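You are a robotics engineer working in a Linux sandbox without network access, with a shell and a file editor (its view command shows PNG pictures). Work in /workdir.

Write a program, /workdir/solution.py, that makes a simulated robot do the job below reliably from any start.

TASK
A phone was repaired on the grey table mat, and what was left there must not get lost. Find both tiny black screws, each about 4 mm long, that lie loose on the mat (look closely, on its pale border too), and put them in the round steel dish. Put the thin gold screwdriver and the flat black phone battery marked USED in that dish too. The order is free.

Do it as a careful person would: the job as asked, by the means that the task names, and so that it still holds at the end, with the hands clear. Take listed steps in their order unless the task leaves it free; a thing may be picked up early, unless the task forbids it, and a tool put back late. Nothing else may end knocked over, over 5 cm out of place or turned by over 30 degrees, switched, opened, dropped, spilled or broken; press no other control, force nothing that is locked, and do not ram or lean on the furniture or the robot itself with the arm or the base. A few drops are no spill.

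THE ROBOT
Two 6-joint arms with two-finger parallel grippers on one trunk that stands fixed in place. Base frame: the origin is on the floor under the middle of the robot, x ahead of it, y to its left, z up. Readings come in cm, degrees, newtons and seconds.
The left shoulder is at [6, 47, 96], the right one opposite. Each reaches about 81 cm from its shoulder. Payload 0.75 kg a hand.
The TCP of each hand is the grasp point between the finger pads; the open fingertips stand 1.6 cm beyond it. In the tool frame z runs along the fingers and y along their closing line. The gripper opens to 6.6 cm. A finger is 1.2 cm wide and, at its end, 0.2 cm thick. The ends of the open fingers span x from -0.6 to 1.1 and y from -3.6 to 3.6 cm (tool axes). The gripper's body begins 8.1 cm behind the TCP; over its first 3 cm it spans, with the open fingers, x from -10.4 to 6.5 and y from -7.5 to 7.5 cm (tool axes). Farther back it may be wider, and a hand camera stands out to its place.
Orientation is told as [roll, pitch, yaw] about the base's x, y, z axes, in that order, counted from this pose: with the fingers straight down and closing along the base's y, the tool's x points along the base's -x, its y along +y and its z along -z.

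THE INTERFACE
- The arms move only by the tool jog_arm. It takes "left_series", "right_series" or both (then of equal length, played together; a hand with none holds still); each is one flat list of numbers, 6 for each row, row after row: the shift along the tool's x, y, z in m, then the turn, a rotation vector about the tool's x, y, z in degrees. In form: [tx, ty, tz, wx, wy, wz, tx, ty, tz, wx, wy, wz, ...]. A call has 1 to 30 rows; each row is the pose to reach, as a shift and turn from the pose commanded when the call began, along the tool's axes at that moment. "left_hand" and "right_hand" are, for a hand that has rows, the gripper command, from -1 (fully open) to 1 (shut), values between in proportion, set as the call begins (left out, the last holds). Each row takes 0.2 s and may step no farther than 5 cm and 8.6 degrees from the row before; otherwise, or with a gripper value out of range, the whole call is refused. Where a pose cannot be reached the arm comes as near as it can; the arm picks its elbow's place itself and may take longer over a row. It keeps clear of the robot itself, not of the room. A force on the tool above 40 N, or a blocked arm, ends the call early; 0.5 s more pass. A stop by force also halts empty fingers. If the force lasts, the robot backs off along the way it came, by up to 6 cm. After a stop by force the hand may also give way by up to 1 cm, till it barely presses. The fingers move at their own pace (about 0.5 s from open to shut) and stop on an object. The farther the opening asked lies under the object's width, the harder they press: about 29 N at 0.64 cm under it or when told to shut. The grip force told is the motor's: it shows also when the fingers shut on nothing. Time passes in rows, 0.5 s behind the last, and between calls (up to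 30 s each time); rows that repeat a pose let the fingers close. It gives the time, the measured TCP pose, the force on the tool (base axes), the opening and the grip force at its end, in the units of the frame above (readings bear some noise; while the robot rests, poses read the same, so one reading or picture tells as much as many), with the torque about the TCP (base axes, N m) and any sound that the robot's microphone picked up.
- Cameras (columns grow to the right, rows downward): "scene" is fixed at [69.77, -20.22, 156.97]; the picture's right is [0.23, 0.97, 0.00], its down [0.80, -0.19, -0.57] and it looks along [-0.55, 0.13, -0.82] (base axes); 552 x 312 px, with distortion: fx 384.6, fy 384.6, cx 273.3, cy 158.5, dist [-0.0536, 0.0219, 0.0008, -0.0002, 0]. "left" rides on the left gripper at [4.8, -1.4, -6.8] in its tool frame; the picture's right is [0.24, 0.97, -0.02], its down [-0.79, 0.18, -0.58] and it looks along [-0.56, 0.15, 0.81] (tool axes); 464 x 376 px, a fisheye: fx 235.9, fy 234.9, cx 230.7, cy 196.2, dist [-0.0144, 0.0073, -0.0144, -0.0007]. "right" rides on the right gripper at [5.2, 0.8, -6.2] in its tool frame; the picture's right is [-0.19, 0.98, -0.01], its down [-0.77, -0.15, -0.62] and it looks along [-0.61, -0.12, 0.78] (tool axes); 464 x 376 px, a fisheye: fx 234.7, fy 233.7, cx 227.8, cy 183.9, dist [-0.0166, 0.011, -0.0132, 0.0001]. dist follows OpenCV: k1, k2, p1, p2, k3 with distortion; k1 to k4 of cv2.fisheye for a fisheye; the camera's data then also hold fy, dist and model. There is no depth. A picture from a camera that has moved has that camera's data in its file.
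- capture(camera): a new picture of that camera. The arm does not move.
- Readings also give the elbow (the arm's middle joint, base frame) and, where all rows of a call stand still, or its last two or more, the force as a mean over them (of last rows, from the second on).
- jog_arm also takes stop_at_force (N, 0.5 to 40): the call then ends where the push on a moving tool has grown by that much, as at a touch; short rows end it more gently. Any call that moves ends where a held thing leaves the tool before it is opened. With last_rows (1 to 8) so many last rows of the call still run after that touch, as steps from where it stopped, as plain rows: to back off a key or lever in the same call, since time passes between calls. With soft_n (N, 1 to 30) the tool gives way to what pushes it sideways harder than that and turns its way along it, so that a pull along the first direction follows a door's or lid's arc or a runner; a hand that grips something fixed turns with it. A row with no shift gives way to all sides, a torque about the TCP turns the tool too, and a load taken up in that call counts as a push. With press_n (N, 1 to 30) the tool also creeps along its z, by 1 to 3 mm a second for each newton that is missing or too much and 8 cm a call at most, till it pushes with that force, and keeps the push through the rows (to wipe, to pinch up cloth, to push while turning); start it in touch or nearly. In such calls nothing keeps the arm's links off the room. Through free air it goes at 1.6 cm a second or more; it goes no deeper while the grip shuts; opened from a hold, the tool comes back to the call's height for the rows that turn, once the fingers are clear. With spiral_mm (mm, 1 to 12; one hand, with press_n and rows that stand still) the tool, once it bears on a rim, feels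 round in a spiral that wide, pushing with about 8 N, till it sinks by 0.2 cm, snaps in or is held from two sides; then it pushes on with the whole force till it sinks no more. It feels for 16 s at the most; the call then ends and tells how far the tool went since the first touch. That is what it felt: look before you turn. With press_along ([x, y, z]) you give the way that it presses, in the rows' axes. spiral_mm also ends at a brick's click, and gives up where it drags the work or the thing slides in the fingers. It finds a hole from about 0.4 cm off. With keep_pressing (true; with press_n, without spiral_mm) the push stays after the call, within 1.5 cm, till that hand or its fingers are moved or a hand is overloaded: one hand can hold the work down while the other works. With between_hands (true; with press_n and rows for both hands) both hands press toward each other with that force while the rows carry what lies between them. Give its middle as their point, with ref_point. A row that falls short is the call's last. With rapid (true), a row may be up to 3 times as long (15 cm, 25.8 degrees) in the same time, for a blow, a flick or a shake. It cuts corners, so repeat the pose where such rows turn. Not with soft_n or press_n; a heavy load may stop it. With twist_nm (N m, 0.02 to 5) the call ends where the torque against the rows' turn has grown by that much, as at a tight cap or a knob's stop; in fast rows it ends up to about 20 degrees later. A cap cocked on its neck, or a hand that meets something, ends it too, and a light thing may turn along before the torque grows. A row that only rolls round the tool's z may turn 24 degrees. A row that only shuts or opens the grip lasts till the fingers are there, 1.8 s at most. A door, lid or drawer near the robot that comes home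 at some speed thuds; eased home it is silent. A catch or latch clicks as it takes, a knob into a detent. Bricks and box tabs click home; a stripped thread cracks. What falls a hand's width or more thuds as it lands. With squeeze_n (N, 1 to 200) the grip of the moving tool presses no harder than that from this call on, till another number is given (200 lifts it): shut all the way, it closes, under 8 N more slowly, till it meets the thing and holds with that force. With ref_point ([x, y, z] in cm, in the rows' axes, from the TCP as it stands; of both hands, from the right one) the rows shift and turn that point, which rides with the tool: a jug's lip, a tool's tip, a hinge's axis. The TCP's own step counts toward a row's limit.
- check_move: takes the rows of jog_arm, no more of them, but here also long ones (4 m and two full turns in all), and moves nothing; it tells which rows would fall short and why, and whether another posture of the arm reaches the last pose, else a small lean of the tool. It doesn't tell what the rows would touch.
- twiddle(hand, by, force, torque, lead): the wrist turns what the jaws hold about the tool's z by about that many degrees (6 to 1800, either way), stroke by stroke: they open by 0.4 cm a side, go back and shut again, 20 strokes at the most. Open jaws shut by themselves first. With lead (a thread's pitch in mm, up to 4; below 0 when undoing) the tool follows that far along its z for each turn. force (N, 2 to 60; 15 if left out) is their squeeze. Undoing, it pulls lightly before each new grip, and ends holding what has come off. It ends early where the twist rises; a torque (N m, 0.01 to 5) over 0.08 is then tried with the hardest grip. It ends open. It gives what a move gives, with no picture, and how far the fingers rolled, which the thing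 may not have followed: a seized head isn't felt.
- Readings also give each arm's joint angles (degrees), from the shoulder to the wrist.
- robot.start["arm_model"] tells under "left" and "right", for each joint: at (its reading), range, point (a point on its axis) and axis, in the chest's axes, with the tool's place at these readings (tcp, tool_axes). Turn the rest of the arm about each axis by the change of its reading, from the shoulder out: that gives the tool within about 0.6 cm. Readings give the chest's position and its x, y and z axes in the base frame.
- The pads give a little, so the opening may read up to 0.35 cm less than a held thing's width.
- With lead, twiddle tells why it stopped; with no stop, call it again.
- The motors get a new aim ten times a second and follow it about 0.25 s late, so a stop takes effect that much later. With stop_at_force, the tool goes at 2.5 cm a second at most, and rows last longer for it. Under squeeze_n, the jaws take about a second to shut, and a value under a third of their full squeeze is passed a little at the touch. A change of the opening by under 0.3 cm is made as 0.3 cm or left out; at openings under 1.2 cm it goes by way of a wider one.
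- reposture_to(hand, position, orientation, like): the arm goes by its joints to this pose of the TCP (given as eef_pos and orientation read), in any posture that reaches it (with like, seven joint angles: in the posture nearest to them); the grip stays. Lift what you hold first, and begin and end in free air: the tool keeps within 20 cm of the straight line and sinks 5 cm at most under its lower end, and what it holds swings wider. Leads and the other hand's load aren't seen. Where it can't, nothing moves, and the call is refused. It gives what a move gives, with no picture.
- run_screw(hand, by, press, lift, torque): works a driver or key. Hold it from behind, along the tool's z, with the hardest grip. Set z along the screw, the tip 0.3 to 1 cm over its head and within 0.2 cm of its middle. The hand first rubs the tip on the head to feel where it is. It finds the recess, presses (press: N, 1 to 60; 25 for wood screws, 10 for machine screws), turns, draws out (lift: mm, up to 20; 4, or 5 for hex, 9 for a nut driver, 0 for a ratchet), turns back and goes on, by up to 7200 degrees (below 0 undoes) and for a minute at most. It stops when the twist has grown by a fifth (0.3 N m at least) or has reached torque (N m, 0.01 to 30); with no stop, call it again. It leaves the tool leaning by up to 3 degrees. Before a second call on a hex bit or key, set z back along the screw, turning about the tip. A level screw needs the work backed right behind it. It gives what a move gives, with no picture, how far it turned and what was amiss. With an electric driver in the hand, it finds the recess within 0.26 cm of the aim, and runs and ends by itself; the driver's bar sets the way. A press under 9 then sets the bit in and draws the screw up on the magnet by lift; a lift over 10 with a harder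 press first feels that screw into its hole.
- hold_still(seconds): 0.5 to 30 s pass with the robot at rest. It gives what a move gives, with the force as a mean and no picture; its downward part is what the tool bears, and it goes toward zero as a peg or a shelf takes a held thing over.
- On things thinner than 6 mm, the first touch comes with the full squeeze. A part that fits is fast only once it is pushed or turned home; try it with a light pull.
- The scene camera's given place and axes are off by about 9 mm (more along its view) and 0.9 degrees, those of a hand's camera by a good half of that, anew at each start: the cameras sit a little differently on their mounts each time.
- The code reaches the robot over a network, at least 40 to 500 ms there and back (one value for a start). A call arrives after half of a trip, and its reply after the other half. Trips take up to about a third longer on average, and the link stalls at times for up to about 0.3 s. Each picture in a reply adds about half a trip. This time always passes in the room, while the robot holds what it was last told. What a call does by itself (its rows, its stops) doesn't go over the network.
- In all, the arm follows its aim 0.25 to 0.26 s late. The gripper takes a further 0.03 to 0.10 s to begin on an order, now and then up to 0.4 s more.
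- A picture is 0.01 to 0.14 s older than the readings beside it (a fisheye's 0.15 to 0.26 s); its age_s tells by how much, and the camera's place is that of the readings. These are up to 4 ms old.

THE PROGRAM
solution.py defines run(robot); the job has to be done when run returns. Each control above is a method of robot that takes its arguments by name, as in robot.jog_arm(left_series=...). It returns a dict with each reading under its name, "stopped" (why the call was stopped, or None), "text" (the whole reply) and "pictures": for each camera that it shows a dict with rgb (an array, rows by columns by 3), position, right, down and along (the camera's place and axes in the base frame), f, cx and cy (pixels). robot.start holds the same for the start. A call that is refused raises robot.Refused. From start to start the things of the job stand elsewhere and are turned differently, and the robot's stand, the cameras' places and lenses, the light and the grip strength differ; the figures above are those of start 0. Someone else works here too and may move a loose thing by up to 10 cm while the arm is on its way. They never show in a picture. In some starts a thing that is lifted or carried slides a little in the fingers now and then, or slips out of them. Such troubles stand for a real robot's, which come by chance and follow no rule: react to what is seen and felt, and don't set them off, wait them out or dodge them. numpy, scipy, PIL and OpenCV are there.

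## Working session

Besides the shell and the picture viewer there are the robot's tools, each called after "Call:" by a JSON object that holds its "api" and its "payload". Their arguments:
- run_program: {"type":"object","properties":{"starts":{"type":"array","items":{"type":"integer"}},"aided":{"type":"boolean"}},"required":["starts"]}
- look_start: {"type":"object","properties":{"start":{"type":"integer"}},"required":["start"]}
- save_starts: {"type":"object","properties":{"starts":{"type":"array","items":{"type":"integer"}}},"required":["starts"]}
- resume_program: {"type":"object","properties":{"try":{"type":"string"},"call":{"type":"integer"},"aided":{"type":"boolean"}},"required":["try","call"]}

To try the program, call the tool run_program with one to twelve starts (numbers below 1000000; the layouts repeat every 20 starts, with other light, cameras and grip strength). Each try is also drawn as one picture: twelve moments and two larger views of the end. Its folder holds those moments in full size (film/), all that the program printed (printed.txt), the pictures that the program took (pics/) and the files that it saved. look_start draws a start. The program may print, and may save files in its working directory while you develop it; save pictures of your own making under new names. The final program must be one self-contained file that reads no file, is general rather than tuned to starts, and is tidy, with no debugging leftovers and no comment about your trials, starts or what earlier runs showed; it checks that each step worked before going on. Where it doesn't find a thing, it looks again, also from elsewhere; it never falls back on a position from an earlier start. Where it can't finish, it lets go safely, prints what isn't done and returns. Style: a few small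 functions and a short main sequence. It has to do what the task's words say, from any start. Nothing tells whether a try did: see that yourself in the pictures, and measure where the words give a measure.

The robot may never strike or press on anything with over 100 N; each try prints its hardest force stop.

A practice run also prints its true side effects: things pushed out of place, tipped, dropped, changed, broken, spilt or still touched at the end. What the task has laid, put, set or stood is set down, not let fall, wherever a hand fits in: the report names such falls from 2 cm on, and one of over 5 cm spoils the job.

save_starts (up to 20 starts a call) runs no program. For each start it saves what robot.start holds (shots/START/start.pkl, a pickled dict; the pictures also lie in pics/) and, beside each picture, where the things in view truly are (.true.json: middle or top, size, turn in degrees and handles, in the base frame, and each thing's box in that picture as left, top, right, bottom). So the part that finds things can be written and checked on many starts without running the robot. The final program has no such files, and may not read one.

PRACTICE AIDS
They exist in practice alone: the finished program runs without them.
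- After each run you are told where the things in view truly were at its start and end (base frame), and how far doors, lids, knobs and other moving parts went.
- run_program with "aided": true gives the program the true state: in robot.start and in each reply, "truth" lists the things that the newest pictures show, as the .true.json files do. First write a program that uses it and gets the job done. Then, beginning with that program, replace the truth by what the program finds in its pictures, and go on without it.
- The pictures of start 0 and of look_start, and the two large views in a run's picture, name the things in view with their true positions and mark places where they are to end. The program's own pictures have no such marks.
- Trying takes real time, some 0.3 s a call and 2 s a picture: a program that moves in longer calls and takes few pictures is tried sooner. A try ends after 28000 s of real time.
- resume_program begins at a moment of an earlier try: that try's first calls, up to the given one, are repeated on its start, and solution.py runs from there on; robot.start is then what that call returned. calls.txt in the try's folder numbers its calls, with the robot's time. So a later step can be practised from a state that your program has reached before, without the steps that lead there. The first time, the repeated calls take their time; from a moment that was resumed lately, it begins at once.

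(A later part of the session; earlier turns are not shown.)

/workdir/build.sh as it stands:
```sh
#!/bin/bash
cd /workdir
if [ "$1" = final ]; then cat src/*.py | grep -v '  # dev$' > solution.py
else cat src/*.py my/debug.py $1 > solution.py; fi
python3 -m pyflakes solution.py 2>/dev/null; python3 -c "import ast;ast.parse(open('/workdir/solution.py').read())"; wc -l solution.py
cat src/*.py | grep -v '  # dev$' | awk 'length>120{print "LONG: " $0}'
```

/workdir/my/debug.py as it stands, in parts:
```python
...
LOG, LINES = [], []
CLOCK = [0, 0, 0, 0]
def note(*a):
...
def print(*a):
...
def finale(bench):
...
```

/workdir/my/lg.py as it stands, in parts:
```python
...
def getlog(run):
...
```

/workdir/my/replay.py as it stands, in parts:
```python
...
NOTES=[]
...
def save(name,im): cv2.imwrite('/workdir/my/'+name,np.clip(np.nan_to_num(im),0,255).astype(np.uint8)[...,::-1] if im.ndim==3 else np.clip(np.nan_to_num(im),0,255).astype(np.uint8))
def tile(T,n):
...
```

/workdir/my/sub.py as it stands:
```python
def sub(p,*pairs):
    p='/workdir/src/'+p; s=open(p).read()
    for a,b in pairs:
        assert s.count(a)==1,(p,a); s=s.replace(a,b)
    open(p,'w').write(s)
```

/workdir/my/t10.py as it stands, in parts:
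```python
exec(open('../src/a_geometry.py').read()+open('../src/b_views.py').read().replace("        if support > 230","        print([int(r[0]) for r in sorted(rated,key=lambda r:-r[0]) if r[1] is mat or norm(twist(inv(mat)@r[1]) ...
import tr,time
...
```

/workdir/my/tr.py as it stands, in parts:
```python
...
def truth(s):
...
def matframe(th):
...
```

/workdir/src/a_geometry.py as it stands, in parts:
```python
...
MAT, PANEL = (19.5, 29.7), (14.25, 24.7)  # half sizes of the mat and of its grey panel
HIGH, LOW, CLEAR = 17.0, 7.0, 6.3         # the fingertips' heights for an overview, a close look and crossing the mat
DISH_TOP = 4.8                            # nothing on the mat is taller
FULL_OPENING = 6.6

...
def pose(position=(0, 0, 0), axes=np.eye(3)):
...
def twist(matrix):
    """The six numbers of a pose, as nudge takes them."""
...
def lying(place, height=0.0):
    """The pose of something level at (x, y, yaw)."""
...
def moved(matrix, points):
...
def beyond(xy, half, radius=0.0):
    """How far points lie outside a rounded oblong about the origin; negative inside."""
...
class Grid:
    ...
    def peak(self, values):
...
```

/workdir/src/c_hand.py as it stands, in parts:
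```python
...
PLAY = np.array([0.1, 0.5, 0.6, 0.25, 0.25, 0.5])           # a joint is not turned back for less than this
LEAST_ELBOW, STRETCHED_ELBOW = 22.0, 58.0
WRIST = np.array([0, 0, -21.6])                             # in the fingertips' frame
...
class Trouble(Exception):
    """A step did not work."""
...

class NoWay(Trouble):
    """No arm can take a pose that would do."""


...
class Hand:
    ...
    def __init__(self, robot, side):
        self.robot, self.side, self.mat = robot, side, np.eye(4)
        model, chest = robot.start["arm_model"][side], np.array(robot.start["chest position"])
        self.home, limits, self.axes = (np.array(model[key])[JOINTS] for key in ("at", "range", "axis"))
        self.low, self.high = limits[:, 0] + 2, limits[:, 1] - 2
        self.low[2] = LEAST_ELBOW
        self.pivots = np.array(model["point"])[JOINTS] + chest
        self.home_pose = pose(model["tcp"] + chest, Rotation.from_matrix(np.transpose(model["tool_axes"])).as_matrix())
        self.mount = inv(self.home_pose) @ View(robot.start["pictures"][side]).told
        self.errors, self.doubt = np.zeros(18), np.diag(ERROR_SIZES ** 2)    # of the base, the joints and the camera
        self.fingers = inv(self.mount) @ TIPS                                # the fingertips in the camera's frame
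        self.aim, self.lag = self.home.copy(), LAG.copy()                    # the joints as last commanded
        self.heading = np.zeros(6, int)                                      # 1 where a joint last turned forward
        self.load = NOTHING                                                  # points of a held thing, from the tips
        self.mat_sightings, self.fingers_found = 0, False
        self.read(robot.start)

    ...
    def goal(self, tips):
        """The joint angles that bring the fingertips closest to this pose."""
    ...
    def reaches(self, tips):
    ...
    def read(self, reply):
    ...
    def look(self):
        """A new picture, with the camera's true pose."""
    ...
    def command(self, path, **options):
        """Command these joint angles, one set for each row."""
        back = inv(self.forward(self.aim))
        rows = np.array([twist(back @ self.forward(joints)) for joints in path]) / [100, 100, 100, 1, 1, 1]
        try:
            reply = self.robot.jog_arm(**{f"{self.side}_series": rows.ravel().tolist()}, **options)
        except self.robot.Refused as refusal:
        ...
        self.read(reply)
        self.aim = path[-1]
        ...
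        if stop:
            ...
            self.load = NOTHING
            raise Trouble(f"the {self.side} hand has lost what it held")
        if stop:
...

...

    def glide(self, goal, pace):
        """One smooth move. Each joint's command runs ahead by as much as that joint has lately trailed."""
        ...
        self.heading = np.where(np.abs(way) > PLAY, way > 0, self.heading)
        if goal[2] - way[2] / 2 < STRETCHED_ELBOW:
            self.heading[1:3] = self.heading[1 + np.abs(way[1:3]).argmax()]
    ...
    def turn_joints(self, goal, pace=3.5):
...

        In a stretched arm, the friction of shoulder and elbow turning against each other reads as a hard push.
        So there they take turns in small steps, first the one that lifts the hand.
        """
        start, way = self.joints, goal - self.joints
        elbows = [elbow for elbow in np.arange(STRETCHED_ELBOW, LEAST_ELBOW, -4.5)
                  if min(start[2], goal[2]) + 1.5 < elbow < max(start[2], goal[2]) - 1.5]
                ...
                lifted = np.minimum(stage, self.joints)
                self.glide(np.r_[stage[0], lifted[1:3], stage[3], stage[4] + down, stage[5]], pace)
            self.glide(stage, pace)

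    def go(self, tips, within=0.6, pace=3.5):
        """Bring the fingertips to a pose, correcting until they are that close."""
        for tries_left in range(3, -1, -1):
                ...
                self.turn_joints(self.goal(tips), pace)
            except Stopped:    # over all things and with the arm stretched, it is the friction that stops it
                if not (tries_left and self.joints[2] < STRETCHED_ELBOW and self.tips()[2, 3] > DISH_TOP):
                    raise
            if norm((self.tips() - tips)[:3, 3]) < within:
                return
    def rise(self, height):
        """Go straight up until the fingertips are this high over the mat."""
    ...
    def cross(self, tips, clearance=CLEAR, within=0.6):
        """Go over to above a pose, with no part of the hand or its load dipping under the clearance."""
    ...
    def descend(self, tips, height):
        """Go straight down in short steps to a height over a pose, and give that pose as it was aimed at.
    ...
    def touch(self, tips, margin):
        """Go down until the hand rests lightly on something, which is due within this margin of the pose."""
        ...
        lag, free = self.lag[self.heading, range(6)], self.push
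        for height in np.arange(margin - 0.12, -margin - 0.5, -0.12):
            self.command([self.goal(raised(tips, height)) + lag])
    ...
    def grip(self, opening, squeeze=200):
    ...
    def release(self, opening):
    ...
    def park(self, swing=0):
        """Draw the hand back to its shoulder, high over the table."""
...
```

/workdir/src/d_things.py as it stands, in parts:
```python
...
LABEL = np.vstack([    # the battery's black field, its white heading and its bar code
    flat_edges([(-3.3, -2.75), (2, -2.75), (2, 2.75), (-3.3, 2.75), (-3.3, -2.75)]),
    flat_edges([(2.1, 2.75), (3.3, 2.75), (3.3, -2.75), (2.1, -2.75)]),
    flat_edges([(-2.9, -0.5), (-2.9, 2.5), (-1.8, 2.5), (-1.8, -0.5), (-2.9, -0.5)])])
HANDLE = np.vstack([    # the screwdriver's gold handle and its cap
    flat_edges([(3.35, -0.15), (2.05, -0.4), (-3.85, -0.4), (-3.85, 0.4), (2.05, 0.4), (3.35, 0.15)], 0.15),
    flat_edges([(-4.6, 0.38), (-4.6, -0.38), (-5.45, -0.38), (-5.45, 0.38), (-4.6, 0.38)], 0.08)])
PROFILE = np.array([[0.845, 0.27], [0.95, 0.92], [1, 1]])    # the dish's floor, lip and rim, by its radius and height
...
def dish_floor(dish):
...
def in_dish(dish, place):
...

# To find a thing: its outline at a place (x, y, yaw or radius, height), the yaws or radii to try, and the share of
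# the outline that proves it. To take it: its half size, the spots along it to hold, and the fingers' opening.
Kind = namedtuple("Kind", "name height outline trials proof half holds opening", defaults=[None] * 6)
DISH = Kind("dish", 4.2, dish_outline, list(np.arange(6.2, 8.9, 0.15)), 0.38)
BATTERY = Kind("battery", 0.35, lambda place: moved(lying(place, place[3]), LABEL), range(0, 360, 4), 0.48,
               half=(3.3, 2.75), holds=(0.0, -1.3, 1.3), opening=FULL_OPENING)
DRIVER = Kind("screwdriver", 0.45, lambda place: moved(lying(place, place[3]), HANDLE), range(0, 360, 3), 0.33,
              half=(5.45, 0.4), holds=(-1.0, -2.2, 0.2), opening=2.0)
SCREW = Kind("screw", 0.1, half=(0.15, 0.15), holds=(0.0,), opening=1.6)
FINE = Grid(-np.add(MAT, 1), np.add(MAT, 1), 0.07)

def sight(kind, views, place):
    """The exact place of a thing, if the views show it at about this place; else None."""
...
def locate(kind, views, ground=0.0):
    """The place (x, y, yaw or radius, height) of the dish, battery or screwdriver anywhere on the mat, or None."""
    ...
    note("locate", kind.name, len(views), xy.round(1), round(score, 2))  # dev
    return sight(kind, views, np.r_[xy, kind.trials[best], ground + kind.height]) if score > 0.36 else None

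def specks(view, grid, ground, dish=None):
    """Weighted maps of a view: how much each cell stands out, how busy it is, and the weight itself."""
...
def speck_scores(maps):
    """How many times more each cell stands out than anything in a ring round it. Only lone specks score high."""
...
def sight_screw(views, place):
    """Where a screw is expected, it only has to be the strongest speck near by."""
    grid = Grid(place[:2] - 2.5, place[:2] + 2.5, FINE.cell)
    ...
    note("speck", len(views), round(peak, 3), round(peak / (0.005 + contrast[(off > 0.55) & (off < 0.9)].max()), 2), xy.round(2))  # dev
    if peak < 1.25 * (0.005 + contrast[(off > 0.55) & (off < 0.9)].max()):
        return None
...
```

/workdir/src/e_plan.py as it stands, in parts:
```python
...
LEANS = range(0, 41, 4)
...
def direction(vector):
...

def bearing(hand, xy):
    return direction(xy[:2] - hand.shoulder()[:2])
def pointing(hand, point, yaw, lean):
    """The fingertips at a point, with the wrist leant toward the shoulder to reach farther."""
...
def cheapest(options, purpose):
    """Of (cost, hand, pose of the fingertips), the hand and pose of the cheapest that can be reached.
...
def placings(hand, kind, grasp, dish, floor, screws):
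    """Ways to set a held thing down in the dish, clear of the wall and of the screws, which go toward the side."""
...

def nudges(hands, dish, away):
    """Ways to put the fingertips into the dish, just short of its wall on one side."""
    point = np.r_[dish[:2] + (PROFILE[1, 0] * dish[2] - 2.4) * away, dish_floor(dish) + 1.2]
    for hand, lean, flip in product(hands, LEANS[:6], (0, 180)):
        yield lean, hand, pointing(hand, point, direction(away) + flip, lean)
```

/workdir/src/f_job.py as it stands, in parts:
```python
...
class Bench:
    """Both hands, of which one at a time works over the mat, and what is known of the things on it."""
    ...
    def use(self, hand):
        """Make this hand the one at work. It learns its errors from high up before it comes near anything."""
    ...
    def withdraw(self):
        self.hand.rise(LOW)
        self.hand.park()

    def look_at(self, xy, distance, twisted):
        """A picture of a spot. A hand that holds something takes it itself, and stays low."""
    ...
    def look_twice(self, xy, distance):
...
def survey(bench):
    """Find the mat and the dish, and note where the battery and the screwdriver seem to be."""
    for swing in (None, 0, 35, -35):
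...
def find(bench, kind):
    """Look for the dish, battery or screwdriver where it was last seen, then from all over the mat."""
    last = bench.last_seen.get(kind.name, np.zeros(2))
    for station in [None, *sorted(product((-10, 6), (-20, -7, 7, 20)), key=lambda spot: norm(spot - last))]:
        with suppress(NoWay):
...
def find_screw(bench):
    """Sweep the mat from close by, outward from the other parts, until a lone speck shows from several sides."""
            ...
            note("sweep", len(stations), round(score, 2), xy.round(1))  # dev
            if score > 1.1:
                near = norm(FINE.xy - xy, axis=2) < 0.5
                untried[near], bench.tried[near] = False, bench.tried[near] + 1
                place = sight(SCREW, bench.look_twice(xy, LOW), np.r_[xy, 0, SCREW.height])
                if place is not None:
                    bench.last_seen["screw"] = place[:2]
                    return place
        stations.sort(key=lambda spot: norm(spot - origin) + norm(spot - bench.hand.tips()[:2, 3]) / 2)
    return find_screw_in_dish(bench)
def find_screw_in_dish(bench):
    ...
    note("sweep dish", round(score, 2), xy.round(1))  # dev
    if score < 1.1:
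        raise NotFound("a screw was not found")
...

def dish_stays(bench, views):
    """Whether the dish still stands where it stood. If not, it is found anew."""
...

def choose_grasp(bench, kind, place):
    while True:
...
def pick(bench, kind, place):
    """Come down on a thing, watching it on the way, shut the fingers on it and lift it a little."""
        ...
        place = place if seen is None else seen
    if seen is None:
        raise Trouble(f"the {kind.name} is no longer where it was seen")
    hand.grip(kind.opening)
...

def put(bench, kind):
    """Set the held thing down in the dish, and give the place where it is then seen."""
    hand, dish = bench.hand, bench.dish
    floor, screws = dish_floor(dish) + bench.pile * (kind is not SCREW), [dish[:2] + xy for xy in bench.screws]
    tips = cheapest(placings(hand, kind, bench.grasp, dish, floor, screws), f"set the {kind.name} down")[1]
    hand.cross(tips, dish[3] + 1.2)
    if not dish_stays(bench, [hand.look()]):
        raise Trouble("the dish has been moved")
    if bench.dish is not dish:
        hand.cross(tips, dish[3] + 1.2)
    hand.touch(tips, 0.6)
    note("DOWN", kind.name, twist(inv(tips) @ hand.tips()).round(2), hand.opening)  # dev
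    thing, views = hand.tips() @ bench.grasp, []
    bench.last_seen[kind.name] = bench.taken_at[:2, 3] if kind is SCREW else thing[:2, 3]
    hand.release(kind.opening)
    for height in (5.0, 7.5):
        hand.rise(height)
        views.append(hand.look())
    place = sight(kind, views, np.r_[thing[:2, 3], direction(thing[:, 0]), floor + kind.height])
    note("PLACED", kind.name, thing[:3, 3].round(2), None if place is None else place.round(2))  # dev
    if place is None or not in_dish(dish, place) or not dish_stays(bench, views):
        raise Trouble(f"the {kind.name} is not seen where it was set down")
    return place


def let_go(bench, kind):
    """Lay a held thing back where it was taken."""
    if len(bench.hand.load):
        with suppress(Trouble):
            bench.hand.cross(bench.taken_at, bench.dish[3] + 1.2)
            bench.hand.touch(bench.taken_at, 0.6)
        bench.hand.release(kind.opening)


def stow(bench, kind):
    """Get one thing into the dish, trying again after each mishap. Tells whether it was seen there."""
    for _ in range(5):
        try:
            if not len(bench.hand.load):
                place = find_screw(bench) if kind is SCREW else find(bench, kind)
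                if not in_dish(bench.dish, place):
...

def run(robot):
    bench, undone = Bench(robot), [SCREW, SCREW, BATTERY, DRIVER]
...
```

```bash
cd /workdir && ls runs/011_start39/film; sed -n 192,215p runs/011_start39/trace.txt | cut -c1-120; cd my && python3 - <<'E'
from lg import *
L,V=getlog('011_start39')
c,R=tr.matframe(tr.truth(39))
W=[v for v in V if v.call>153][:6]
for t in W[0].truth:
    if 'batt' in t['name'] or 'dish' in t['name']: print({k:t[k] for k in t if k!='box'}, ((np.array(t.get('centre',t.get('top')))-c)@R).round(1))
save('a.png',tile([cv2.putText(v.rgb.copy(),str(v.n),(2,14),0,.5,(255,255,0)) for v in W],3))
E
```

```text
00_0s.png
01_23s.png
02_49s.png
03_78s.png
04_104s.png
05_134s.png
06_167s.png
07_209s.png
08_264s.png
09_350s.png
10_432s.png
11_512s.png
SAY the right hand has lost what it held
    call154 t238 r n2 [ -4.97 -12.06   5.37] tilt 0 lag [-0.11 -1.5  -0.45 -0.15 -0.2  -0.25] el 80 fz 1.5 F 5 op 6.59 G
    call155 t239 r n4 [ -5.13 -12.19   5.8 ] tilt 1 lag [ 0.17 -2.33 -1.27  0.04  0.66  0.25] el 80 fz -8.5 F 10 op 6.59
    call156 t241 r n4 [ -5.07 -12.11   6.1 ] tilt 1 lag [ 0.16 -2.51 -0.85  0.    0.12  0.25] el 80 fz -8.9 F 10 op 6.59
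    call157 t245 r n17 [-11.16 -25.4   13.27] tilt 0 lag [-0.1  -1.91  0.24  0.19 -0.35  0.48] el 113 fz -0.2 F 16 op 6.
  view29 call158 right m119 corr [ 0.03 -0.02 -0.02] ff True
    call159 t250 r n19 [-11.61 -25.67  12.66] tilt 1 lag [ 0.17 -0.18 -0.34 -0.06  0.08 -0.23] el 113 fz 2.0 F 5 op 6.59
  view30 call160 right m107 corr [ 0.01  0.02 -0.02] ff True
locate battery 2 [-11.9 -14.9] 0.24
locate battery 2 [-12.3 -15.9] 0.24
    call161 t253 r n11 [ -9.97 -19.87  17.09] tilt 0 lag [ 0.12 -0.28 -0.54  0.05 -0.05  0.06] el 96 fz -4.5 F 18 op 6.5
  view31 call162 right m168 corr [ 0.03 -0.01 -0.02] ff True
locate battery 1 [13.9 -9.1] 0.31
locate battery 1 [10.7 -9.7] 0.32
    call163 t257 r n10 [  5.04 -20.7   16.86] tilt 4 lag [-0.05 -0.27 -0.81  0.01  0.14  0.08] el 70 fz -5.0 F 24 op 6.5
  view32 call164 right m124 corr [-0.03 -0.03 -0.  ] ff True
locate battery 1 [3.5 7.9] 0.29
locate battery 1 [3.1 6.5] 0.28
    call165 t261 r n13 [-10.07  -7.05  17.2 ] tilt 0 lag [ 0.14 -0.18 -0.49  0.07 -0.43 -0.15] el 64 fz -6.3 F 26 op 6.5
  view33 call166 right m292 corr [0.04 0.01 0.05] ff True
locate battery 1 [12.7  2.5] 0.34
locate battery 1 [11.1  1.7] 0.35
    call167 t264 r n9 [  2.59 -10.28  15.69] tilt 15 lag [-0.18 -2.83  0.28 -0.04 -0.48  0.  ] el 70 fz 0.5 F 17 op 6.59
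  view34 call168 right m136 corr [-0.01 -0.09  0.06] ff True
{'name': 'steel parts dish', 'centre': [40.7, -6.7, 80.0], 'size': [14.4, 14.1, 4.1], 'yaw': 12.0, 'tilt': 0, 'foot_top_z': [77.9, 82.0]} [-4.4 -6.4  2.1]
{'name': 'used phone battery', 'centre': [36.8, -15.2, 80.6], 'size': [5.5, 6.6, 0.3], 'yaw': -65.0, 'tilt': 38, 'foot_top_z': [77.9, 83.3]} [ -7.5 -15.2   2.7]
```

View /workdir/my/a.png

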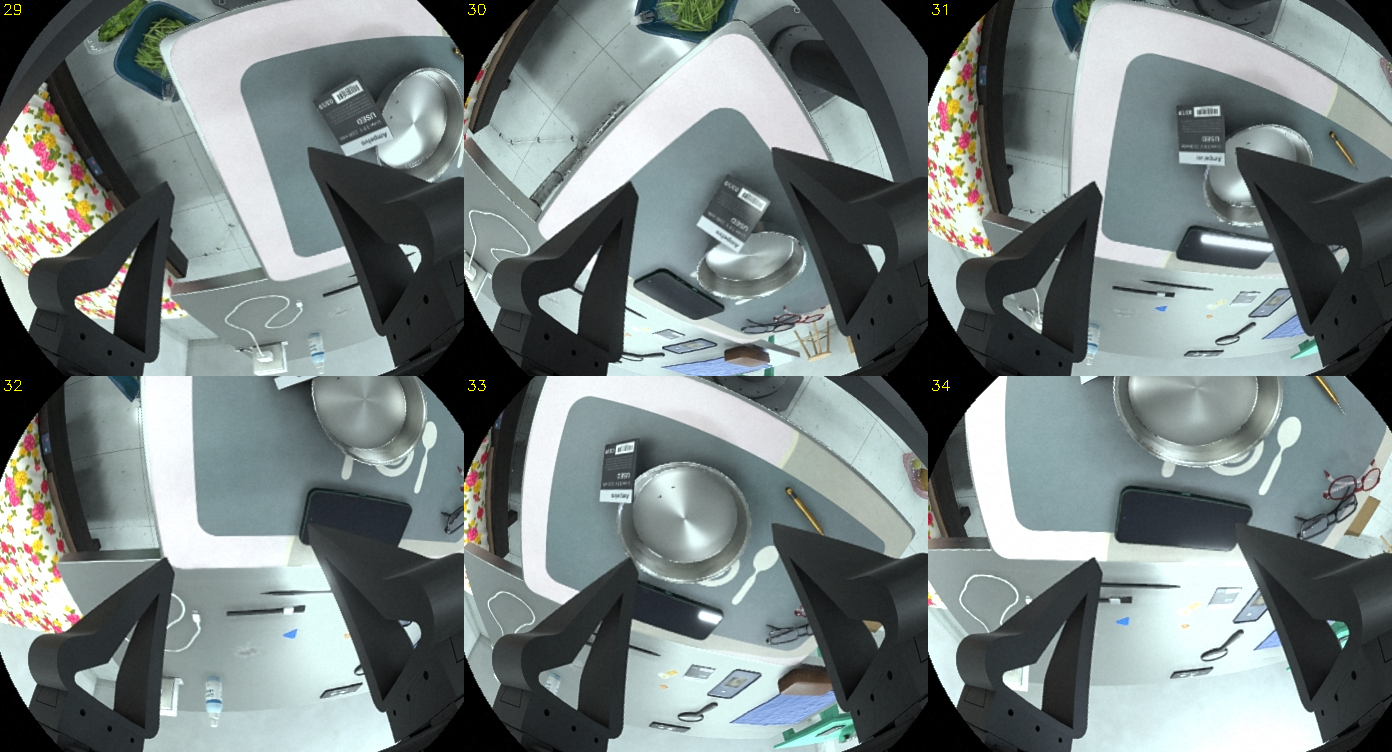

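```bash
cd /workdir && cp -r src my/src_ctx3 && for d in runs/010* runs/011*; do echo -n "${d#runs/}: "; grep -E "^speck|^AIM screw |^PLACED screw |^sweep [0-9]+ ([1-9]\.[1-9]|[2-9])" $d/trace.txt | head -14 | awk '/^sweep/{printf "| S%s ",$3} /^speck/{gsub(/[][]/,""); dx=$5-px; dy=$6-py; d=sqrt(dx*dx+dy*dy); printf "%s/%.1f%s ",$3,$4,(d<1?sprintf("(%.2f)",d):""); px=$5; py=$6} /^AIM/{printf "A "} /^PLACED/{printf "P "}'; echo; done
```

```text
010_start14: | S2.26 0.088/2.2 0.136/3.0(0.10) 0.177/3.8(0.03) A 0.174/4.3 P | S2.74 0.082/3.7 0.176/6.4(0.08) 0.14/5.2(0.06) A 0.208/3.5 P 
010_start3: | S4.29 0.076/2.4 0.054/2.2(0.11) 0.082/3.1(0.03) A 0.248/9.3 P | S1.84 0.106/2.4 0.163/3.8(0.05) 0.194/2.8(0.03) A 0.176/4.4 P 
010_start6: | S4.93 0.158/9.7 0.236/11.8(0.12) 0.292/10.3(0.07) A 0.278/7.8 P | S2.23 0.158/5.2 0.256/9.2(0.05) 0.234/8.1(0.02) A 0.286/11.3 P 
010_start8: | S1.1 | S1.57 0.072/2.4 0.14/5.2(0.12) 0.177/5.2(0.04) A 0.287/7.0 P | S1.34 0.097/3.3 0.129/4.4(0.21) 0.196/4.8(0.04) A 0.157/1.8 
011_start10: | S1.77 0.144/9.4 0.209/13.3(0.08) 0.238/11.2(0.04) A 0.056/0.9 P | S4.95 0.21/15.2 0.245/17.6(0.03) 0.297/11.9(0.02) A 0.32/4.5 P 
011_start11: | S4.61 0.122/7.3 0.155/9.7(0.05) 0.183/8.6(0.03) A 0.197/5.1 P | S1.22 0.047/2.6 0.053/1.9(0.08) 0.063/2.2(0.13) A | S5.14 0.164/7.4 
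011_start15: | S3.68 0.149/4.8 0.545/17.8(0.04) 0.54/16.1(0.06) A 0.199/4.6 P | S3.66 0.195/9.4 0.187/8.9(0.01) 0.182/7.7(0.07) A 0.066/2.3 P 
011_start17: | S1.13 0.019/0.9 | S2.23 0.046/1.3 0.138/3.7(0.44) 0.107/2.6(0.05) A 0.202/5.3 P | S2.8 0.114/6.6 0.136/5.6(0.11) 0.171/6.9(0.08) A 
011_start20: | S3.18 0.075/1.5 0.044/1.4(0.41) 0.04/0.9(0.19) | S2.78 0.158/9.7 0.178/7.7(0.09) 0.186/7.6(0.05) A 0.17/4.5 P | S1.96 0.036/0.9 | S1.24 
011_start22: | S2.03 0.138/3.5 0.271/7.8(0.01) 0.256/6.7(0.04) A 0.104/1.7 P | S4.11 0.252/11.3 0.224/12.7(0.01) 0.296/12.9(0.01) A 0.196/4.2 P 
011_start32: | S1.11 0.034/1.1 | S5.58 0.226/12.0 0.365/14.1(0.05) 0.307/11.2(0.01) A 0.334/8.1 P | S2.35 0.215/10.7 0.276/13.2(0.03) 0.226/8.4(0.00) A 
011_start39: | S3.36 0.177/10.6 0.204/9.9(0.11) 0.252/11.6(0.03) A 0.265/11.2 P | S3.47 0.199/3.7 0.224/4.7(0.02) 0.213/4.4(0.03) A 0.216/9.4 P 
```

```bash
cd /workdir/my && cat > t30.py <<'E'
from lg import *
import sys,os
from multiprocessing import Pool
def centre(maps,xy):
    c=np.sqrt(maps[0]/(maps[2]+.1)); m=norm(FINE.xy-xy,axis=2)<.35
    return np.average(FINE.xy[m],axis=0,weights=c[m]**4)
def one(run):
    L,V=getlog(run); s=int(run.split('start')[1]); c,R=tr.matframe(tr.truth(s)); out=[]
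    dish=[np.array(l['a'][3]) for l in L if l['what']=='note' and l['a'][0]=='sight' and l['a'][1]=='dish' and l['a'][2]==2][0]
    n=-1; last=0
    for i,l in enumerate(L):
        if l['what']=='view': n+=1
        elif l['a'][0]=='sweep':
            if l['a'][1]>=last: ev=np.zeros((3,*FINE.shape))
            last=l['a'][1]; ev+=specks(V[n],FINE,0,dish)
            if l['a'][2]>=1.1 and L[i+3]['what']=='note' and L[i+3]['a'][0]=='speck':
                xy=l['a'][3]; near=norm(FINE.xy-xy,axis=2)<.5
                T=[((np.array(t['centre'])-c)@R)[:2] for v in V[n:n+5] for t in v.truth or [] if t['name']=='tiny screw']
                T=[t for t in T if norm(t-xy)<1]
                e2=ev+specks(V[n+1],FINE,0,dish)+specks(V[n+2],FINE,0,dish); s2,xy2=FINE.peak(speck_scores(e2)*near)
                out.append('%.1f>%.1f'%(l['a'][2],s2)+(' e%.2f %.2f %.2f'%(norm(xy-T[0]),norm(xy2-T[0]),norm(centre(e2,xy2)-T[0])) if T else ' F'+str(xy.round(0))))
                if len(out)>6: break
    return run[4:]+': '+' | '.join(out)
if __name__=='__main__':
    for o in Pool(4).map(one,[os.path.basename(d) for d in sorted(glob.glob('/workdir/runs/01[01]_*'))]): print(o)
E
nproc; time python3 t30.py
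```

```text
2multiprocessing.pool.RemoteTraceback: 
"""
Traceback (most recent call last):
  File "/workdir/my/t30.py", line 8, in one
    L,V=getlog(run); s=int(run.split('start')[1]); c,R=tr.matframe(tr.truth(s)); out=[]
                                                       ~~~~~~~~~~~^^^^^^^^^^^^^
  File "/workdir/my/tr.py", line 10, in matframe
    m=th['table mat']; a=np.radians(m['yaw']+90)
      ~~^^^^^^^^^^^^^
KeyError: 'table mat'
"""

The above exception was the direct cause of the following exception:

Traceback (most recent call last):
  File "/workdir/my/t30.py", line 25, in <module>
    for o in Pool(4).map(one,[os.path.basename(d) for d in sorted(glob.glob('/workdir/runs/01[01]_*'))]): print(o)
             ~~~~~~~~~~~^^^^^^^^^^^^^^^^^^^^^^^^^^^^^^^^^^^^^^^^^^^^^^^^^^^^^^^^^^^^^^^^^^^^^^^^^^^^^^^^
KeyError: 'table mat'

real	0m37.972s
user	0m58.792s
sys	0m9.366s
```

```bash
cd /workdir/my && cat tr.py | head -16; sed -i "s/c,R=tr.matframe(tr.truth(s)); out/c,R=tr.matframe({t['name']:t for v in V for t in v.truth or []}); out/; s/Pool(4)/Pool(2)/" t30.py && python3 t30.py
```

```text
import json,pickle,numpy as np
def truth(s):
    th={}
    for c in ['scene','left','right']:
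        for t in json.load(open(f'/workdir/shots/{s}/pics/000_{c}.true.json'))['things']:
            th[t['name']]=t
    return th
def start(s): return pickle.load(open(f'/workdir/shots/{s}/start.pkl','rb'))
def matframe(th):
    m=th['table mat']; a=np.radians(m['yaw']+90)
    return np.array(m['centre'])+[0,0,.1], np.array([[np.cos(a),-np.sin(a),0],[np.sin(a),np.cos(a),0],[0,0,1]])
start14: 2.3>1.8 F[-14. -14.] | 2.7>2.4 F[ -6. -14.]
start3: 4.3>3.0 F[-10. -20.] | 1.8>2.1 F[ -8. -25.]
start6: 4.9>5.1 F[-18. -11.] | 2.2>3.2 F[ -8. -26.]
start8: 1.6>1.6 F[ -8. -17.] | 1.3>1.8 e0.18 0.29 0.28
start10: 1.8>5.5 F[-14. -26.] | 4.9>6.1 F[-17. -19.] | 1.3>0.1 F[ 13. -11.] | 1.4>1.2 F[ 14. -14.] | 1.3>0.8 F[  5. -25.]
start11: 4.6>4.8 F[-16. -17.] | 1.2>1.4 F[-11. -14.] | 5.1>4.1 F[ -1. -17.] | 2.2>2.2 F[ -7. -11.] | 3.3>2.4 F[ -7. -11.] | 2.9>2.6 F[ -6. -10.] | 1.4>1.0 F[-14. -13.]
start15: 3.7>3.5 F[ -4. -18.] | 3.7>3.9 F[-17. -14.]
start17: 1.1>0.8 F[ 11. -24.] | 2.2>2.3 F[-14. -20.] | 2.8>2.2 F[-17.  -7.]
start20: 3.2>3.4 F[-14. -18.] | 2.8>5.0 F[-16. -22.] | 2.0>1.4 F[-14. -18.] | 1.2>0.6 F[ -1. -24.] | 3.2>3.0 e0.28 0.24 0.30 | 1.1>1.0 F[-12.  16.] | 1.1>0.9 F[-12.  16.]
start22: 2.0>2.5 F[ -8. -25.] | 4.1>7.6 F[-16.  -3.]
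start32: 1.1>0.9 F[-14. -17.] | 5.6>7.2 F[-17. -18.] | 2.3>6.7 F[-18. -21.]
start39: 3.4>5.3 F[-18. -27.] | 3.5>2.4 F[-15. -14.]
```

```bash
cd /workdir/my && python3 - <<'E'
from sub import sub
sub('c_hand.py',
('LEAST_ELBOW, STRETCHED_ELBOW = 22.0, 58.0','LEAST_ELBOW, STRAIGHT_ELBOW, STRETCHED_ELBOW = 22.0, 42.0, 58.0'),
('''class NoWay(Trouble):''','''class Slipped(Trouble):
    """A held thing left the fingers."""


class NoWay(Trouble):'''),
('self.mat_sightings, self.fingers_found = 0, False','self.mat_sightings, self.fingers_found, self.stalled = 0, False, False'),
('raise Trouble(f"the {self.side} hand has lost what it held")','raise Slipped(f"the {self.side} hand has lost what it held")'),
('def glide(self, goal, pace):','def glide(self, goal, pace, in_turn=False):'),
('        if goal[2] - way[2] / 2 < STRETCHED_ELBOW:','        if in_turn and goal[2] - way[2] / 2 < STRETCHED_ELBOW:'),
('''        In a stretched arm, the friction of shoulder and elbow turning against each other reads as a hard push.
        So there they take turns in small steps, first the one that lifts the hand.
        """
        start, way = self.joints, goal - self.joints
''','''        As a stretched arm draws back, the friction of shoulder and elbow turning against each other reads as a hard
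        push. So there they take turns in small steps, first the one that lifts the hand.
        """
        start, way = self.joints, goal - self.joints
        if not self.stalled and (way[2] < 0 or start[2] > (STRAIGHT_ELBOW if len(self.load) else STRETCHED_ELBOW)):
            return self.glide(goal, pace)
'''),
('''stage[4] + down, stage[5]], pace)
            self.glide(stage, pace)''','''stage[4] + down, stage[5]], pace, in_turn=True)
            self.glide(stage, pace, in_turn=True)'''),
('''            except Stopped:    # over all things and with the arm stretched, it is the friction that stops it
                if not (tries_left and self.joints[2] < STRETCHED_ELBOW and self.tips()[2, 3] > DISH_TOP):
                    raise
''','''            except Stopped:    # on a free way and with the arm stretched, it is the friction that stops it
                if not tries_left or self.joints[2] > STRETCHED_ELBOW:
                    raise
                self.stalled = True
'''),
('"""Bring the fingertips to a pose, correcting until they are that close."""','"""Bring the fingertips to a pose in free air, correcting until they are that close."""'),
('np.arange(margin - 0.12, -margin - 0.5, -0.12)','np.arange(margin - 0.12, -tips[2, 3] - 1.0, -0.12)'),
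)
sub('a_geometry.py',('DISH_TOP = 4.8                            # nothing on the mat is taller\n','OVER_RIM = 1.0                            # how much higher than the dish a thing is carried\n'))
sub('d_things.py',
('''# To find a thing: its outline at a place (x, y, yaw or radius, height), the yaws or radii to try, and the share of
# the outline that proves it. To take it: its half size, the spots along it to hold, and the fingers' opening.
Kind = namedtuple("Kind", "name height outline trials proof half holds opening", defaults=[None] * 6)
DISH = Kind("dish", 4.2, dish_outline, list(np.arange(6.2, 8.9, 0.15)), 0.38)
BATTERY = Kind("battery", 0.35, lambda place: moved(lying(place, place[3]), LABEL), range(0, 360, 4), 0.48,
               half=(3.3, 2.75), holds=(0.0, -1.3, 1.3), opening=FULL_OPENING)
DRIVER = Kind("screwdriver", 0.45, lambda place: moved(lying(place, place[3]), HANDLE), range(0, 360, 3), 0.33,
              half=(5.45, 0.4), holds=(-1.0, -2.2, 0.2), opening=2.0)
SCREW = Kind("screw", 0.1, half=(0.15, 0.15), holds=(0.0,), opening=1.6)
''','''# To find a thing: its outline at a place (x, y, yaw or radius, height), the yaws or radii to try, the score that
# hints at it and the one that proves it. To take it: its half size, the spots along it to hold, and the opening.
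Kind = namedtuple("Kind", "name height outline trials hint proof half holds opening", defaults=[None] * 7)
DISH = Kind("dish", 4.2, dish_outline, list(np.arange(6.2, 8.9, 0.15)), hint=0.25, proof=0.38)
BATTERY = Kind("battery", 0.35, lambda place: moved(lying(place, place[3]), LABEL), range(0, 360, 4),
               hint=0.34, proof=0.48, half=(3.3, 2.75), holds=(0.0, -1.3, 1.3), opening=FULL_OPENING)
DRIVER = Kind("screwdriver", 0.45, lambda place: moved(lying(place, place[3]), HANDLE), range(0, 360, 3),
              hint=0.36, proof=0.33, half=(5.45, 0.4), holds=(-1.0, -2.2, 0.2), opening=2.0)
SCREW = Kind("screw", 0.1, hint=1.1, proof=1.7, half=(0.15, 0.15), holds=(0.0,), opening=1.6)
'''),
('if score > 0.36 else None','if score > kind.hint else None'),
('if peak < 1.25 * (0.005','if peak < SCREW.proof * (0.005'),
('"""Where a screw is expected, it only has to be the strongest speck near by."""','"""Where a screw is expected, it only has to be clearly the strongest speck near by."""'),
)
sub('e_plan.py',
('''def nudges(hands, dish, away):
    """Ways to put the fingertips into the dish, just short of its wall on one side."""
    point = np.r_[dish[:2] + (PROFILE[1, 0] * dish[2] - 2.4) * away, dish_floor(dish) + 1.2]
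    for hand, lean, flip in product(hands, LEANS[:6], (0, 180)):
        yield lean, hand, pointing(hand, point, direction(away) + flip, lean)
''','''def strokes(hands, start, way, yaw):
    """Ways to put the fingertips at a point, from which they can go on along a level way."""
    for hand, lean, flip in product(hands, LEANS[:7], (0, 180)):
        tips = pointing(hand, start, yaw + flip, lean)
        if hand.reaches(pose([*way, 0]) @ tips):
            yield lean, hand, tips
'''))
s=open('/workdir/src/f_job.py').read()
a=s.index('def dish_stays'); b=s.index('def choose_grasp')
s=s[:a]+'''def check_dish(bench, views):
    """It is trouble if the views show the dish somewhere else than before."""
    seen = locate(DISH._replace(height=bench.dish[3], trials=bench.dish[2] + np.array([0, 0.05])), views)
    note("check dish", None if seen is None else (seen - bench.dish).round(2))  # dev
    if seen is not None and norm(seen[:2] - bench.dish[:2]) > 0.8:
        raise Trouble("the dish has been moved")


# ---------------------------------------------------------------- the job

def push(bench, start, way):
    """Lower the fingertips to a point by the dish's wall, and move them slowly along a level way."""
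    yaw = direction(start[:2] + way / 2 - bench.dish[:2])
    hand, tips = cheapest(strokes(bench.hands, start, way, yaw), "push there")
    bench.use(hand)
    hand.cross(tips)
    hand.grip(1.6)
    hand.descend(tips, 0)
    for share in (1, 1 - 1 / norm(way)):
        hand.glide(hand.goal(pose([*(share * way), 0]) @ tips), pace=0.6)


def make_room(bench, place):
    """Draw the dish about 2 cm away from a thing that lies too close to it for the fingers."""
    dish, away = bench.dish, unit(bench.dish[:2] - place[:2])
    bench.dish_shifts += 1
    push(bench, np.r_[dish[:2] + (PROFILE[1, 0] * dish[2] - 2.4) * away, dish_floor(dish) + 1.2], 3 * away)
    bench.dish = find(bench, DISH)
    note("DISH shifted", bench.dish.round(2))  # dev


def brush_rim(bench, kind):
    """A thing that slipped on its way may lean on the dish from outside. Push it sideways until it lies flat."""
    dish, outward = bench.dish, unit(bench.taken_at[:2, 3] - bench.dish[:2])
    middle, along = dish[:2] + (dish[2] + 2.2) * outward, outward[::-1] * [1, -1]
    along = min(along, -along, key=lambda way: beyond(middle + 9 * way, MAT))
    bench.last_seen[kind.name] = middle + 6 * along
    push(bench, np.r_[middle - 7 * along, 1.5], 11 * along)


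'''+s[b:]
a=s.index('def put('); b=s.index('def run(')
s=s[:a]+'''def put(bench, kind):
    """Set the held thing down in the dish, and give the place where it then lies."""
    hand, dish = bench.hand, bench.dish
    floor, screws = dish_floor(dish) + bench.pile * (kind is not SCREW), [dish[:2] + xy for xy in bench.screws]
    tips = cheapest(placings(hand, kind, bench.grasp, dish, floor, screws), f"set the {kind.name} down")[1]
    hand.cross(tips, dish[3] + OVER_RIM)
    check_dish(bench, [hand.look()])
    hand.touch(tips, 0.6)
    note("DOWN", kind.name, twist(inv(tips) @ hand.tips()).round(2), hand.opening)  # dev
    thing, views, on_floor = hand.tips() @ bench.grasp, [], hand.tips()[2, 3] > dish_floor(dish) / 2
    hand.release(kind.opening)
    for height in (5.0, 7.5):
        hand.rise(height)
        views.append(hand.look())
    check_dish(bench, views)
    place = np.r_[thing[:2, 3], direction(thing[:, 0]), floor + kind.height]
    seen = sight(kind, views, place)
    note("PLACED", kind.name, thing[:3, 3].round(2), None if seen is None else seen.round(2))  # dev
    if seen is None and kind is SCREW:    # glints can hide a screw, but it was felt until it stood on the floor
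        seen = place
    if seen is None or not in_dish(dish, seen) or not on_floor:
        bench.last_seen[kind.name] = place[:2]
        raise Trouble(f"the {kind.name} is not seen in the dish where it was set down")
    return seen


def let_go(bench, kind):
    """Open the fingers, after laying what they still hold back where it was taken."""
    hand = bench.hand
    for _ in range(3):
        try:
            if len(hand.load):
                hand.cross(bench.taken_at, bench.dish[3] + OVER_RIM)
                hand.touch(bench.taken_at, 0.6)
            return hand.release(kind.opening)
        except Trouble as trouble:
            print(trouble)
    raise Trouble(f"the {kind.name} cannot be laid back")


def stow(bench, kind):
    """Get one thing into the dish, trying again after each mishap. Tells whether it is there."""
    troubles = []
    while len(troubles) < 6:
        try:
            if troubles[-2:] == [Slipped, NotFound] and kind is not SCREW:
                brush_rim(bench, kind)
            elif troubles[-1:] in ([NotFound], [NoWay]):
                break
            if troubles or bench.dish is None:
                bench.dish = find(bench, DISH)
            place = find_screw(bench) if kind is SCREW else find(bench, kind)
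            if not in_dish(bench.dish, place):
                pick(bench, kind, place)
                place = put(bench, kind)
            bench.screws += [place[:2] - bench.dish[:2]] * (kind is SCREW)
            bench.pile = max(bench.pile, BATTERY.height * (kind is BATTERY))
            return True
        except Trouble as trouble:
            print(trouble)
            troubles.append(type(trouble))
            let_go(bench, kind)
    return False


'''+s[b:]
open('/workdir/src/f_job.py','w').write(s)
sub('f_job.py',
('"""Find the mat and the dish, and note where the battery and the screwdriver seem to be."""','"""Find the mat, and note where the dish, the battery and the screwdriver seem to be."""'),
('''        hand.park()
    bench.dish = find(bench, DISH)
''','''        hand.park()
'''),
('product((-10, 6), (-20, -7, 7, 20))','product((-14, -3, 8), (-23, -8, 8, 23))'),
('''            if score > 1.1:
                near = norm(FINE.xy - xy, axis=2) < 0.5
                untried[near], bench.tried[near] = False, bench.tried[near] + 1
                place = sight(SCREW, bench.look_twice(xy, LOW), np.r_[xy, 0, SCREW.height])
                if place is not None:
                    bench.last_seen["screw"] = place[:2]
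                    return place
''','''            if score > SCREW.hint:
                near = norm(FINE.xy - xy, axis=2) < 0.5
                untried[near], bench.tried[near] = False, bench.tried[near] + 1
                evidence += sum(specks(view, FINE, 0, bench.dish) for view in bench.look_twice(xy, LOW))
                score, xy = FINE.peak(speck_scores(evidence) * near)
                note("again", round(score, 2), xy.round(2))  # dev
                if score > SCREW.hint:
                    bench.last_seen["screw"] = xy
                    return np.r_[xy, 0, SCREW.height]
'''),
('    if score < 1.1:','    if score < SCREW.hint:'),
('''    if seen is None:
        raise Trouble(f"the {kind.name} is no longer''','''    if seen is None and kind is not SCREW:    # from straight above, a screw can shine just like the mat
        raise Trouble(f"the {kind.name} is no longer'''),
)
sub('e_plan.py',('''def bearing(hand, xy):''','''def unit(vector):
    return vector / norm(vector)


def bearing(hand, xy):'''))
E
cd .. && ./build.sh
cd my && cat > t31.py <<'E'
from lg import *
import sys,os
from multiprocessing import Pool
def one(run):
    L,V=getlog(run); out=[]
    dish=[np.array(l['a'][3]) for l in L if l['what']=='note' and l['a'][0]=='sight' and l['a'][1]=='dish' and l['a'][2]==2][0]
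    n=-1; held=False
    for i,l in enumerate(L):
        if l['what']=='view': n+=1
        elif l['a'][0]=='HELD': held=True
        elif held and l['a'][0]=='sight' and l['a'][1]=='dish' and V[n].tips[2,3]<9 and len(out)<10:
            NOTES.clear(); seen=locate(DISH._replace(height=dish[3],trials=dish[2]+np.array([0,.05])),V[n+1-l['a'][2]:n+1])
            out.append('%.2f@%.1f%s'%(NOTES[0][4],norm(NOTES[0][3]-dish[:2]),'-' if seen is None else '=%.2f'%norm(seen[:2]-dish[:2])))
    return run[4:]+': '+' '.join(out)
if __name__=='__main__':
    for o in Pool(2).map(one,[os.path.basename(d) for d in sorted(glob.glob('/workdir/runs/01[01]_*'))]): print(o)
E
python3 t31.py
```

```text
1108 solution.py
start14: 0.11@2.5- 0.11@2.3- 0.09@2.4- 0.09@2.4- 0.17@37.0- 0.16@29.0- 0.13@26.5- 0.10@22.7-
start3: 0.09@34.4- 0.13@39.3- 0.10@1.1- 0.13@36.8- 0.16@37.8- 0.14@38.7- 0.14@3.8- 0.14@15.9-
start6: 0.11@2.6- 0.11@2.8- 0.14@10.5- 0.16@10.7- 0.17@31.8- 0.15@32.3- 0.16@32.6- 0.14@15.1-
start8: 0.08@18.0- 0.08@8.0- 0.11@14.2- 0.09@14.2- 0.17@35.2- 0.14@37.8- 0.10@7.4- 0.11@6.1-
start10: 0.11@16.6- 0.11@16.8- 0.08@2.1- 0.11@16.9- 0.12@17.2- 0.12@17.2- 0.12@17.0- 0.11@17.0- 0.11@17.0- 0.11@5.0-
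start11: 0.11@30.8- 0.12@2.3- 0.11@10.8- 0.18@36.7- 0.14@22.1- 0.14@0.7-
start15: 0.16@37.0- 0.14@33.2- 0.18@31.0- 0.16@42.4- 0.19@39.7- 0.16@40.2- 0.15@1.4- 0.14@1.4-
start17: 0.10@37.6- 0.11@0.9- 0.10@6.9- 0.11@40.7- 0.16@41.0- 0.14@41.6- 0.10@7.4- 0.11@7.1-
start20: 0.17@32.6- 0.11@29.3- 0.19@41.2- 0.17@3.5- 0.15@43.8- 0.17@43.0-
start22: 0.09@24.4- 0.08@4.2- 0.11@31.7- 0.11@31.0- 0.12@5.0- 0.13@5.3- 0.16@36.0- 0.17@39.7-
start32: 0.11@26.4- 0.10@3.3- 0.12@9.7- 0.13@4.9- 0.24@0.9- 0.18@1.1- 0.18@16.5- 0.19@16.5-
start39: 0.16@19.6- 0.14@38.3- 0.14@21.2- 0.15@37.0- 0.13@9.6- 0.10@10.7-
```

```bash
cd /workdir/my && python3 - <<'E'
s=open('t31.py').read()
a=s.index("            NOTES.clear()"); b=s.index("    return run")
s=s[:a]+'''            W=V[n+1-l['a'][2]:n+1]; r=[]
            for off in [(0,0),(2,0),(-2,1),(0,-3),(3,3),(-5,0),(1,6),(5,-5),(-4,-8)]:
                NOTES.clear(); sight(DISH,W,dish+[*off,0,0]); a=NOTES[0]; r.append((a[4]/max(a[5],.4),norm(a[3][:2]-dish[:2]-off)))
            out.append('%.2f@%.1f/%.2f'%(*r[0],max(s*(d<.6) for s,d in r[1:])))
'''+s[b:]
open('t32.py','w').write(s.replace('len(out)<10','len(out)<8'))
E
python3 t32.py
```

```text
start14: 0.64@0.1/0.11 0.82@0.1/0.21 0.72@0.1/0.14 0.75@0.1/0.16 0.65@0.0/0.20 0.78@0.1/0.25 0.67@0.3/0.14 0.77@0.3/0.16
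start3: 0.69@0.1/0.13 0.70@0.2/0.23 0.47@0.1/0.07 0.57@0.1/0.24 0.60@0.0/0.22 0.69@0.0/0.26 0.74@0.2/0.16 0.86@0.2/0.20
start6: 0.78@0.2/0.12 0.84@0.2/0.15 0.57@0.1/0.18 0.68@0.0/0.20 0.62@0.1/0.11 0.69@0.1/0.22 0.82@0.2/0.16 0.86@0.2/0.27
start8: 0.78@0.2/0.12 0.77@0.1/0.25 0.79@0.1/0.09 0.81@0.2/0.18 0.65@0.2/0.15 0.76@0.3/0.20 0.77@0.0/0.15 0.85@0.0/0.20
start10: 0.52@0.1/0.14 0.55@0.2/0.10 0.67@0.1/0.21 0.68@0.0/0.14 0.67@0.0/0.12 0.73@0.0/0.12 0.71@0.0/0.12 0.67@0.0/0.12
start11: 0.56@0.1/0.07 0.66@0.1/0.06 0.38@0.1/0.10 0.63@0.1/0.15 0.73@0.3/0.16 0.77@0.3/0.20
start15: 0.57@0.1/0.08 0.62@0.0/0.15 0.53@0.1/0.14 0.71@0.1/0.25 0.66@0.1/0.19 0.83@0.1/0.23 0.72@0.1/0.16 0.77@0.1/0.18
start17: 0.49@0.1/0.12 0.70@0.1/0.20 0.56@0.1/0.12 0.70@0.1/0.25 0.49@0.0/0.18 0.66@0.0/0.24 0.78@0.2/0.14 0.89@0.2/0.19
start20: 0.47@0.1/0.09 0.73@0.0/0.16 0.59@0.0/0.21 0.73@0.0/0.25 0.52@0.1/0.13 0.73@0.1/0.17
start22: 0.65@0.1/0.07 0.76@0.1/0.12 0.54@0.0/0.16 0.70@0.1/0.28 0.56@0.1/0.09 0.67@0.1/0.12 0.66@0.1/0.15 0.85@0.1/0.23
start32: 0.54@0.0/0.14 0.71@0.0/0.21 0.74@0.1/0.19 0.80@0.0/0.11 0.62@0.1/0.17 0.79@0.1/0.24 0.56@0.1/0.21 0.75@0.1/0.19
start39: 0.61@0.1/0.12 0.73@0.1/0.20 0.56@0.0/0.17 0.76@0.2/0.15 0.63@0.2/0.15 0.76@0.2/0.19
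```

```bash
cd /workdir/my && python3 - <<'E'
from sub import sub
s=open('/workdir/src/f_job.py').read()
a=s.index('def check_dish'); b=s.index('# ---------------------------------------------------------------- the job')
open('/workdir/src/f_job.py','w').write(s[:a]+s[b:])
sub('f_job.py',
('''    check_dish(bench, [hand.look()])
''','''    seen = sight(DISH, [hand.look()], dish)
    if seen is None or norm(seen[:2] - dish[:2]) > 0.7:
        raise Trouble("the dish is no longer where it was seen")
'''),
('    check_dish(bench, views)\n',''))
sub('d_things.py',('hint=0.25, proof=0.38','hint=0.25, proof=0.3'))
E
cat > x1.py <<'E'
# dev experiment: let the battery / screwdriver fall at the rim, to practise the recovery
_put = put
DROPS = {'battery': [2.0, 0.8, 3.0], 'screwdriver': [2.0]}
def state(name):
    return [(t['centre'], t.get('tilt')) for t in CLOCK[1] or [] if name in t['name'] and 'new' not in t['name'].lower()]
def put(bench, kind):
    if not DROPS[kind.name]: return _put(bench, kind)
    hand, dish = bench.hand, bench.dish
    tips = bench.taken_at.copy(); tips[:2, 3] = dish[:2] + (dish[2] + DROPS[kind.name].pop(0)) * unit(tips[:2, 3] - dish[:2])
    hand.cross(tips, dish[3] + OVER_RIM)
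    hand.release(kind.opening); hand.look(); LOG[-1]['tag'] = 'drop'; note('DROP', kind.name, state(kind.name), state('dish'))
    raise Slipped('dropped')
def _run(robot):
    bench = Bench(robot); survey(bench)
    for kind in (BATTERY, DRIVER):
        for _ in range(2):
            if stow(bench, kind): break
    finale(bench); bench.withdraw()
E
cd .. && ./build.sh my/x1.py
```

```text
1119 solution.py
```

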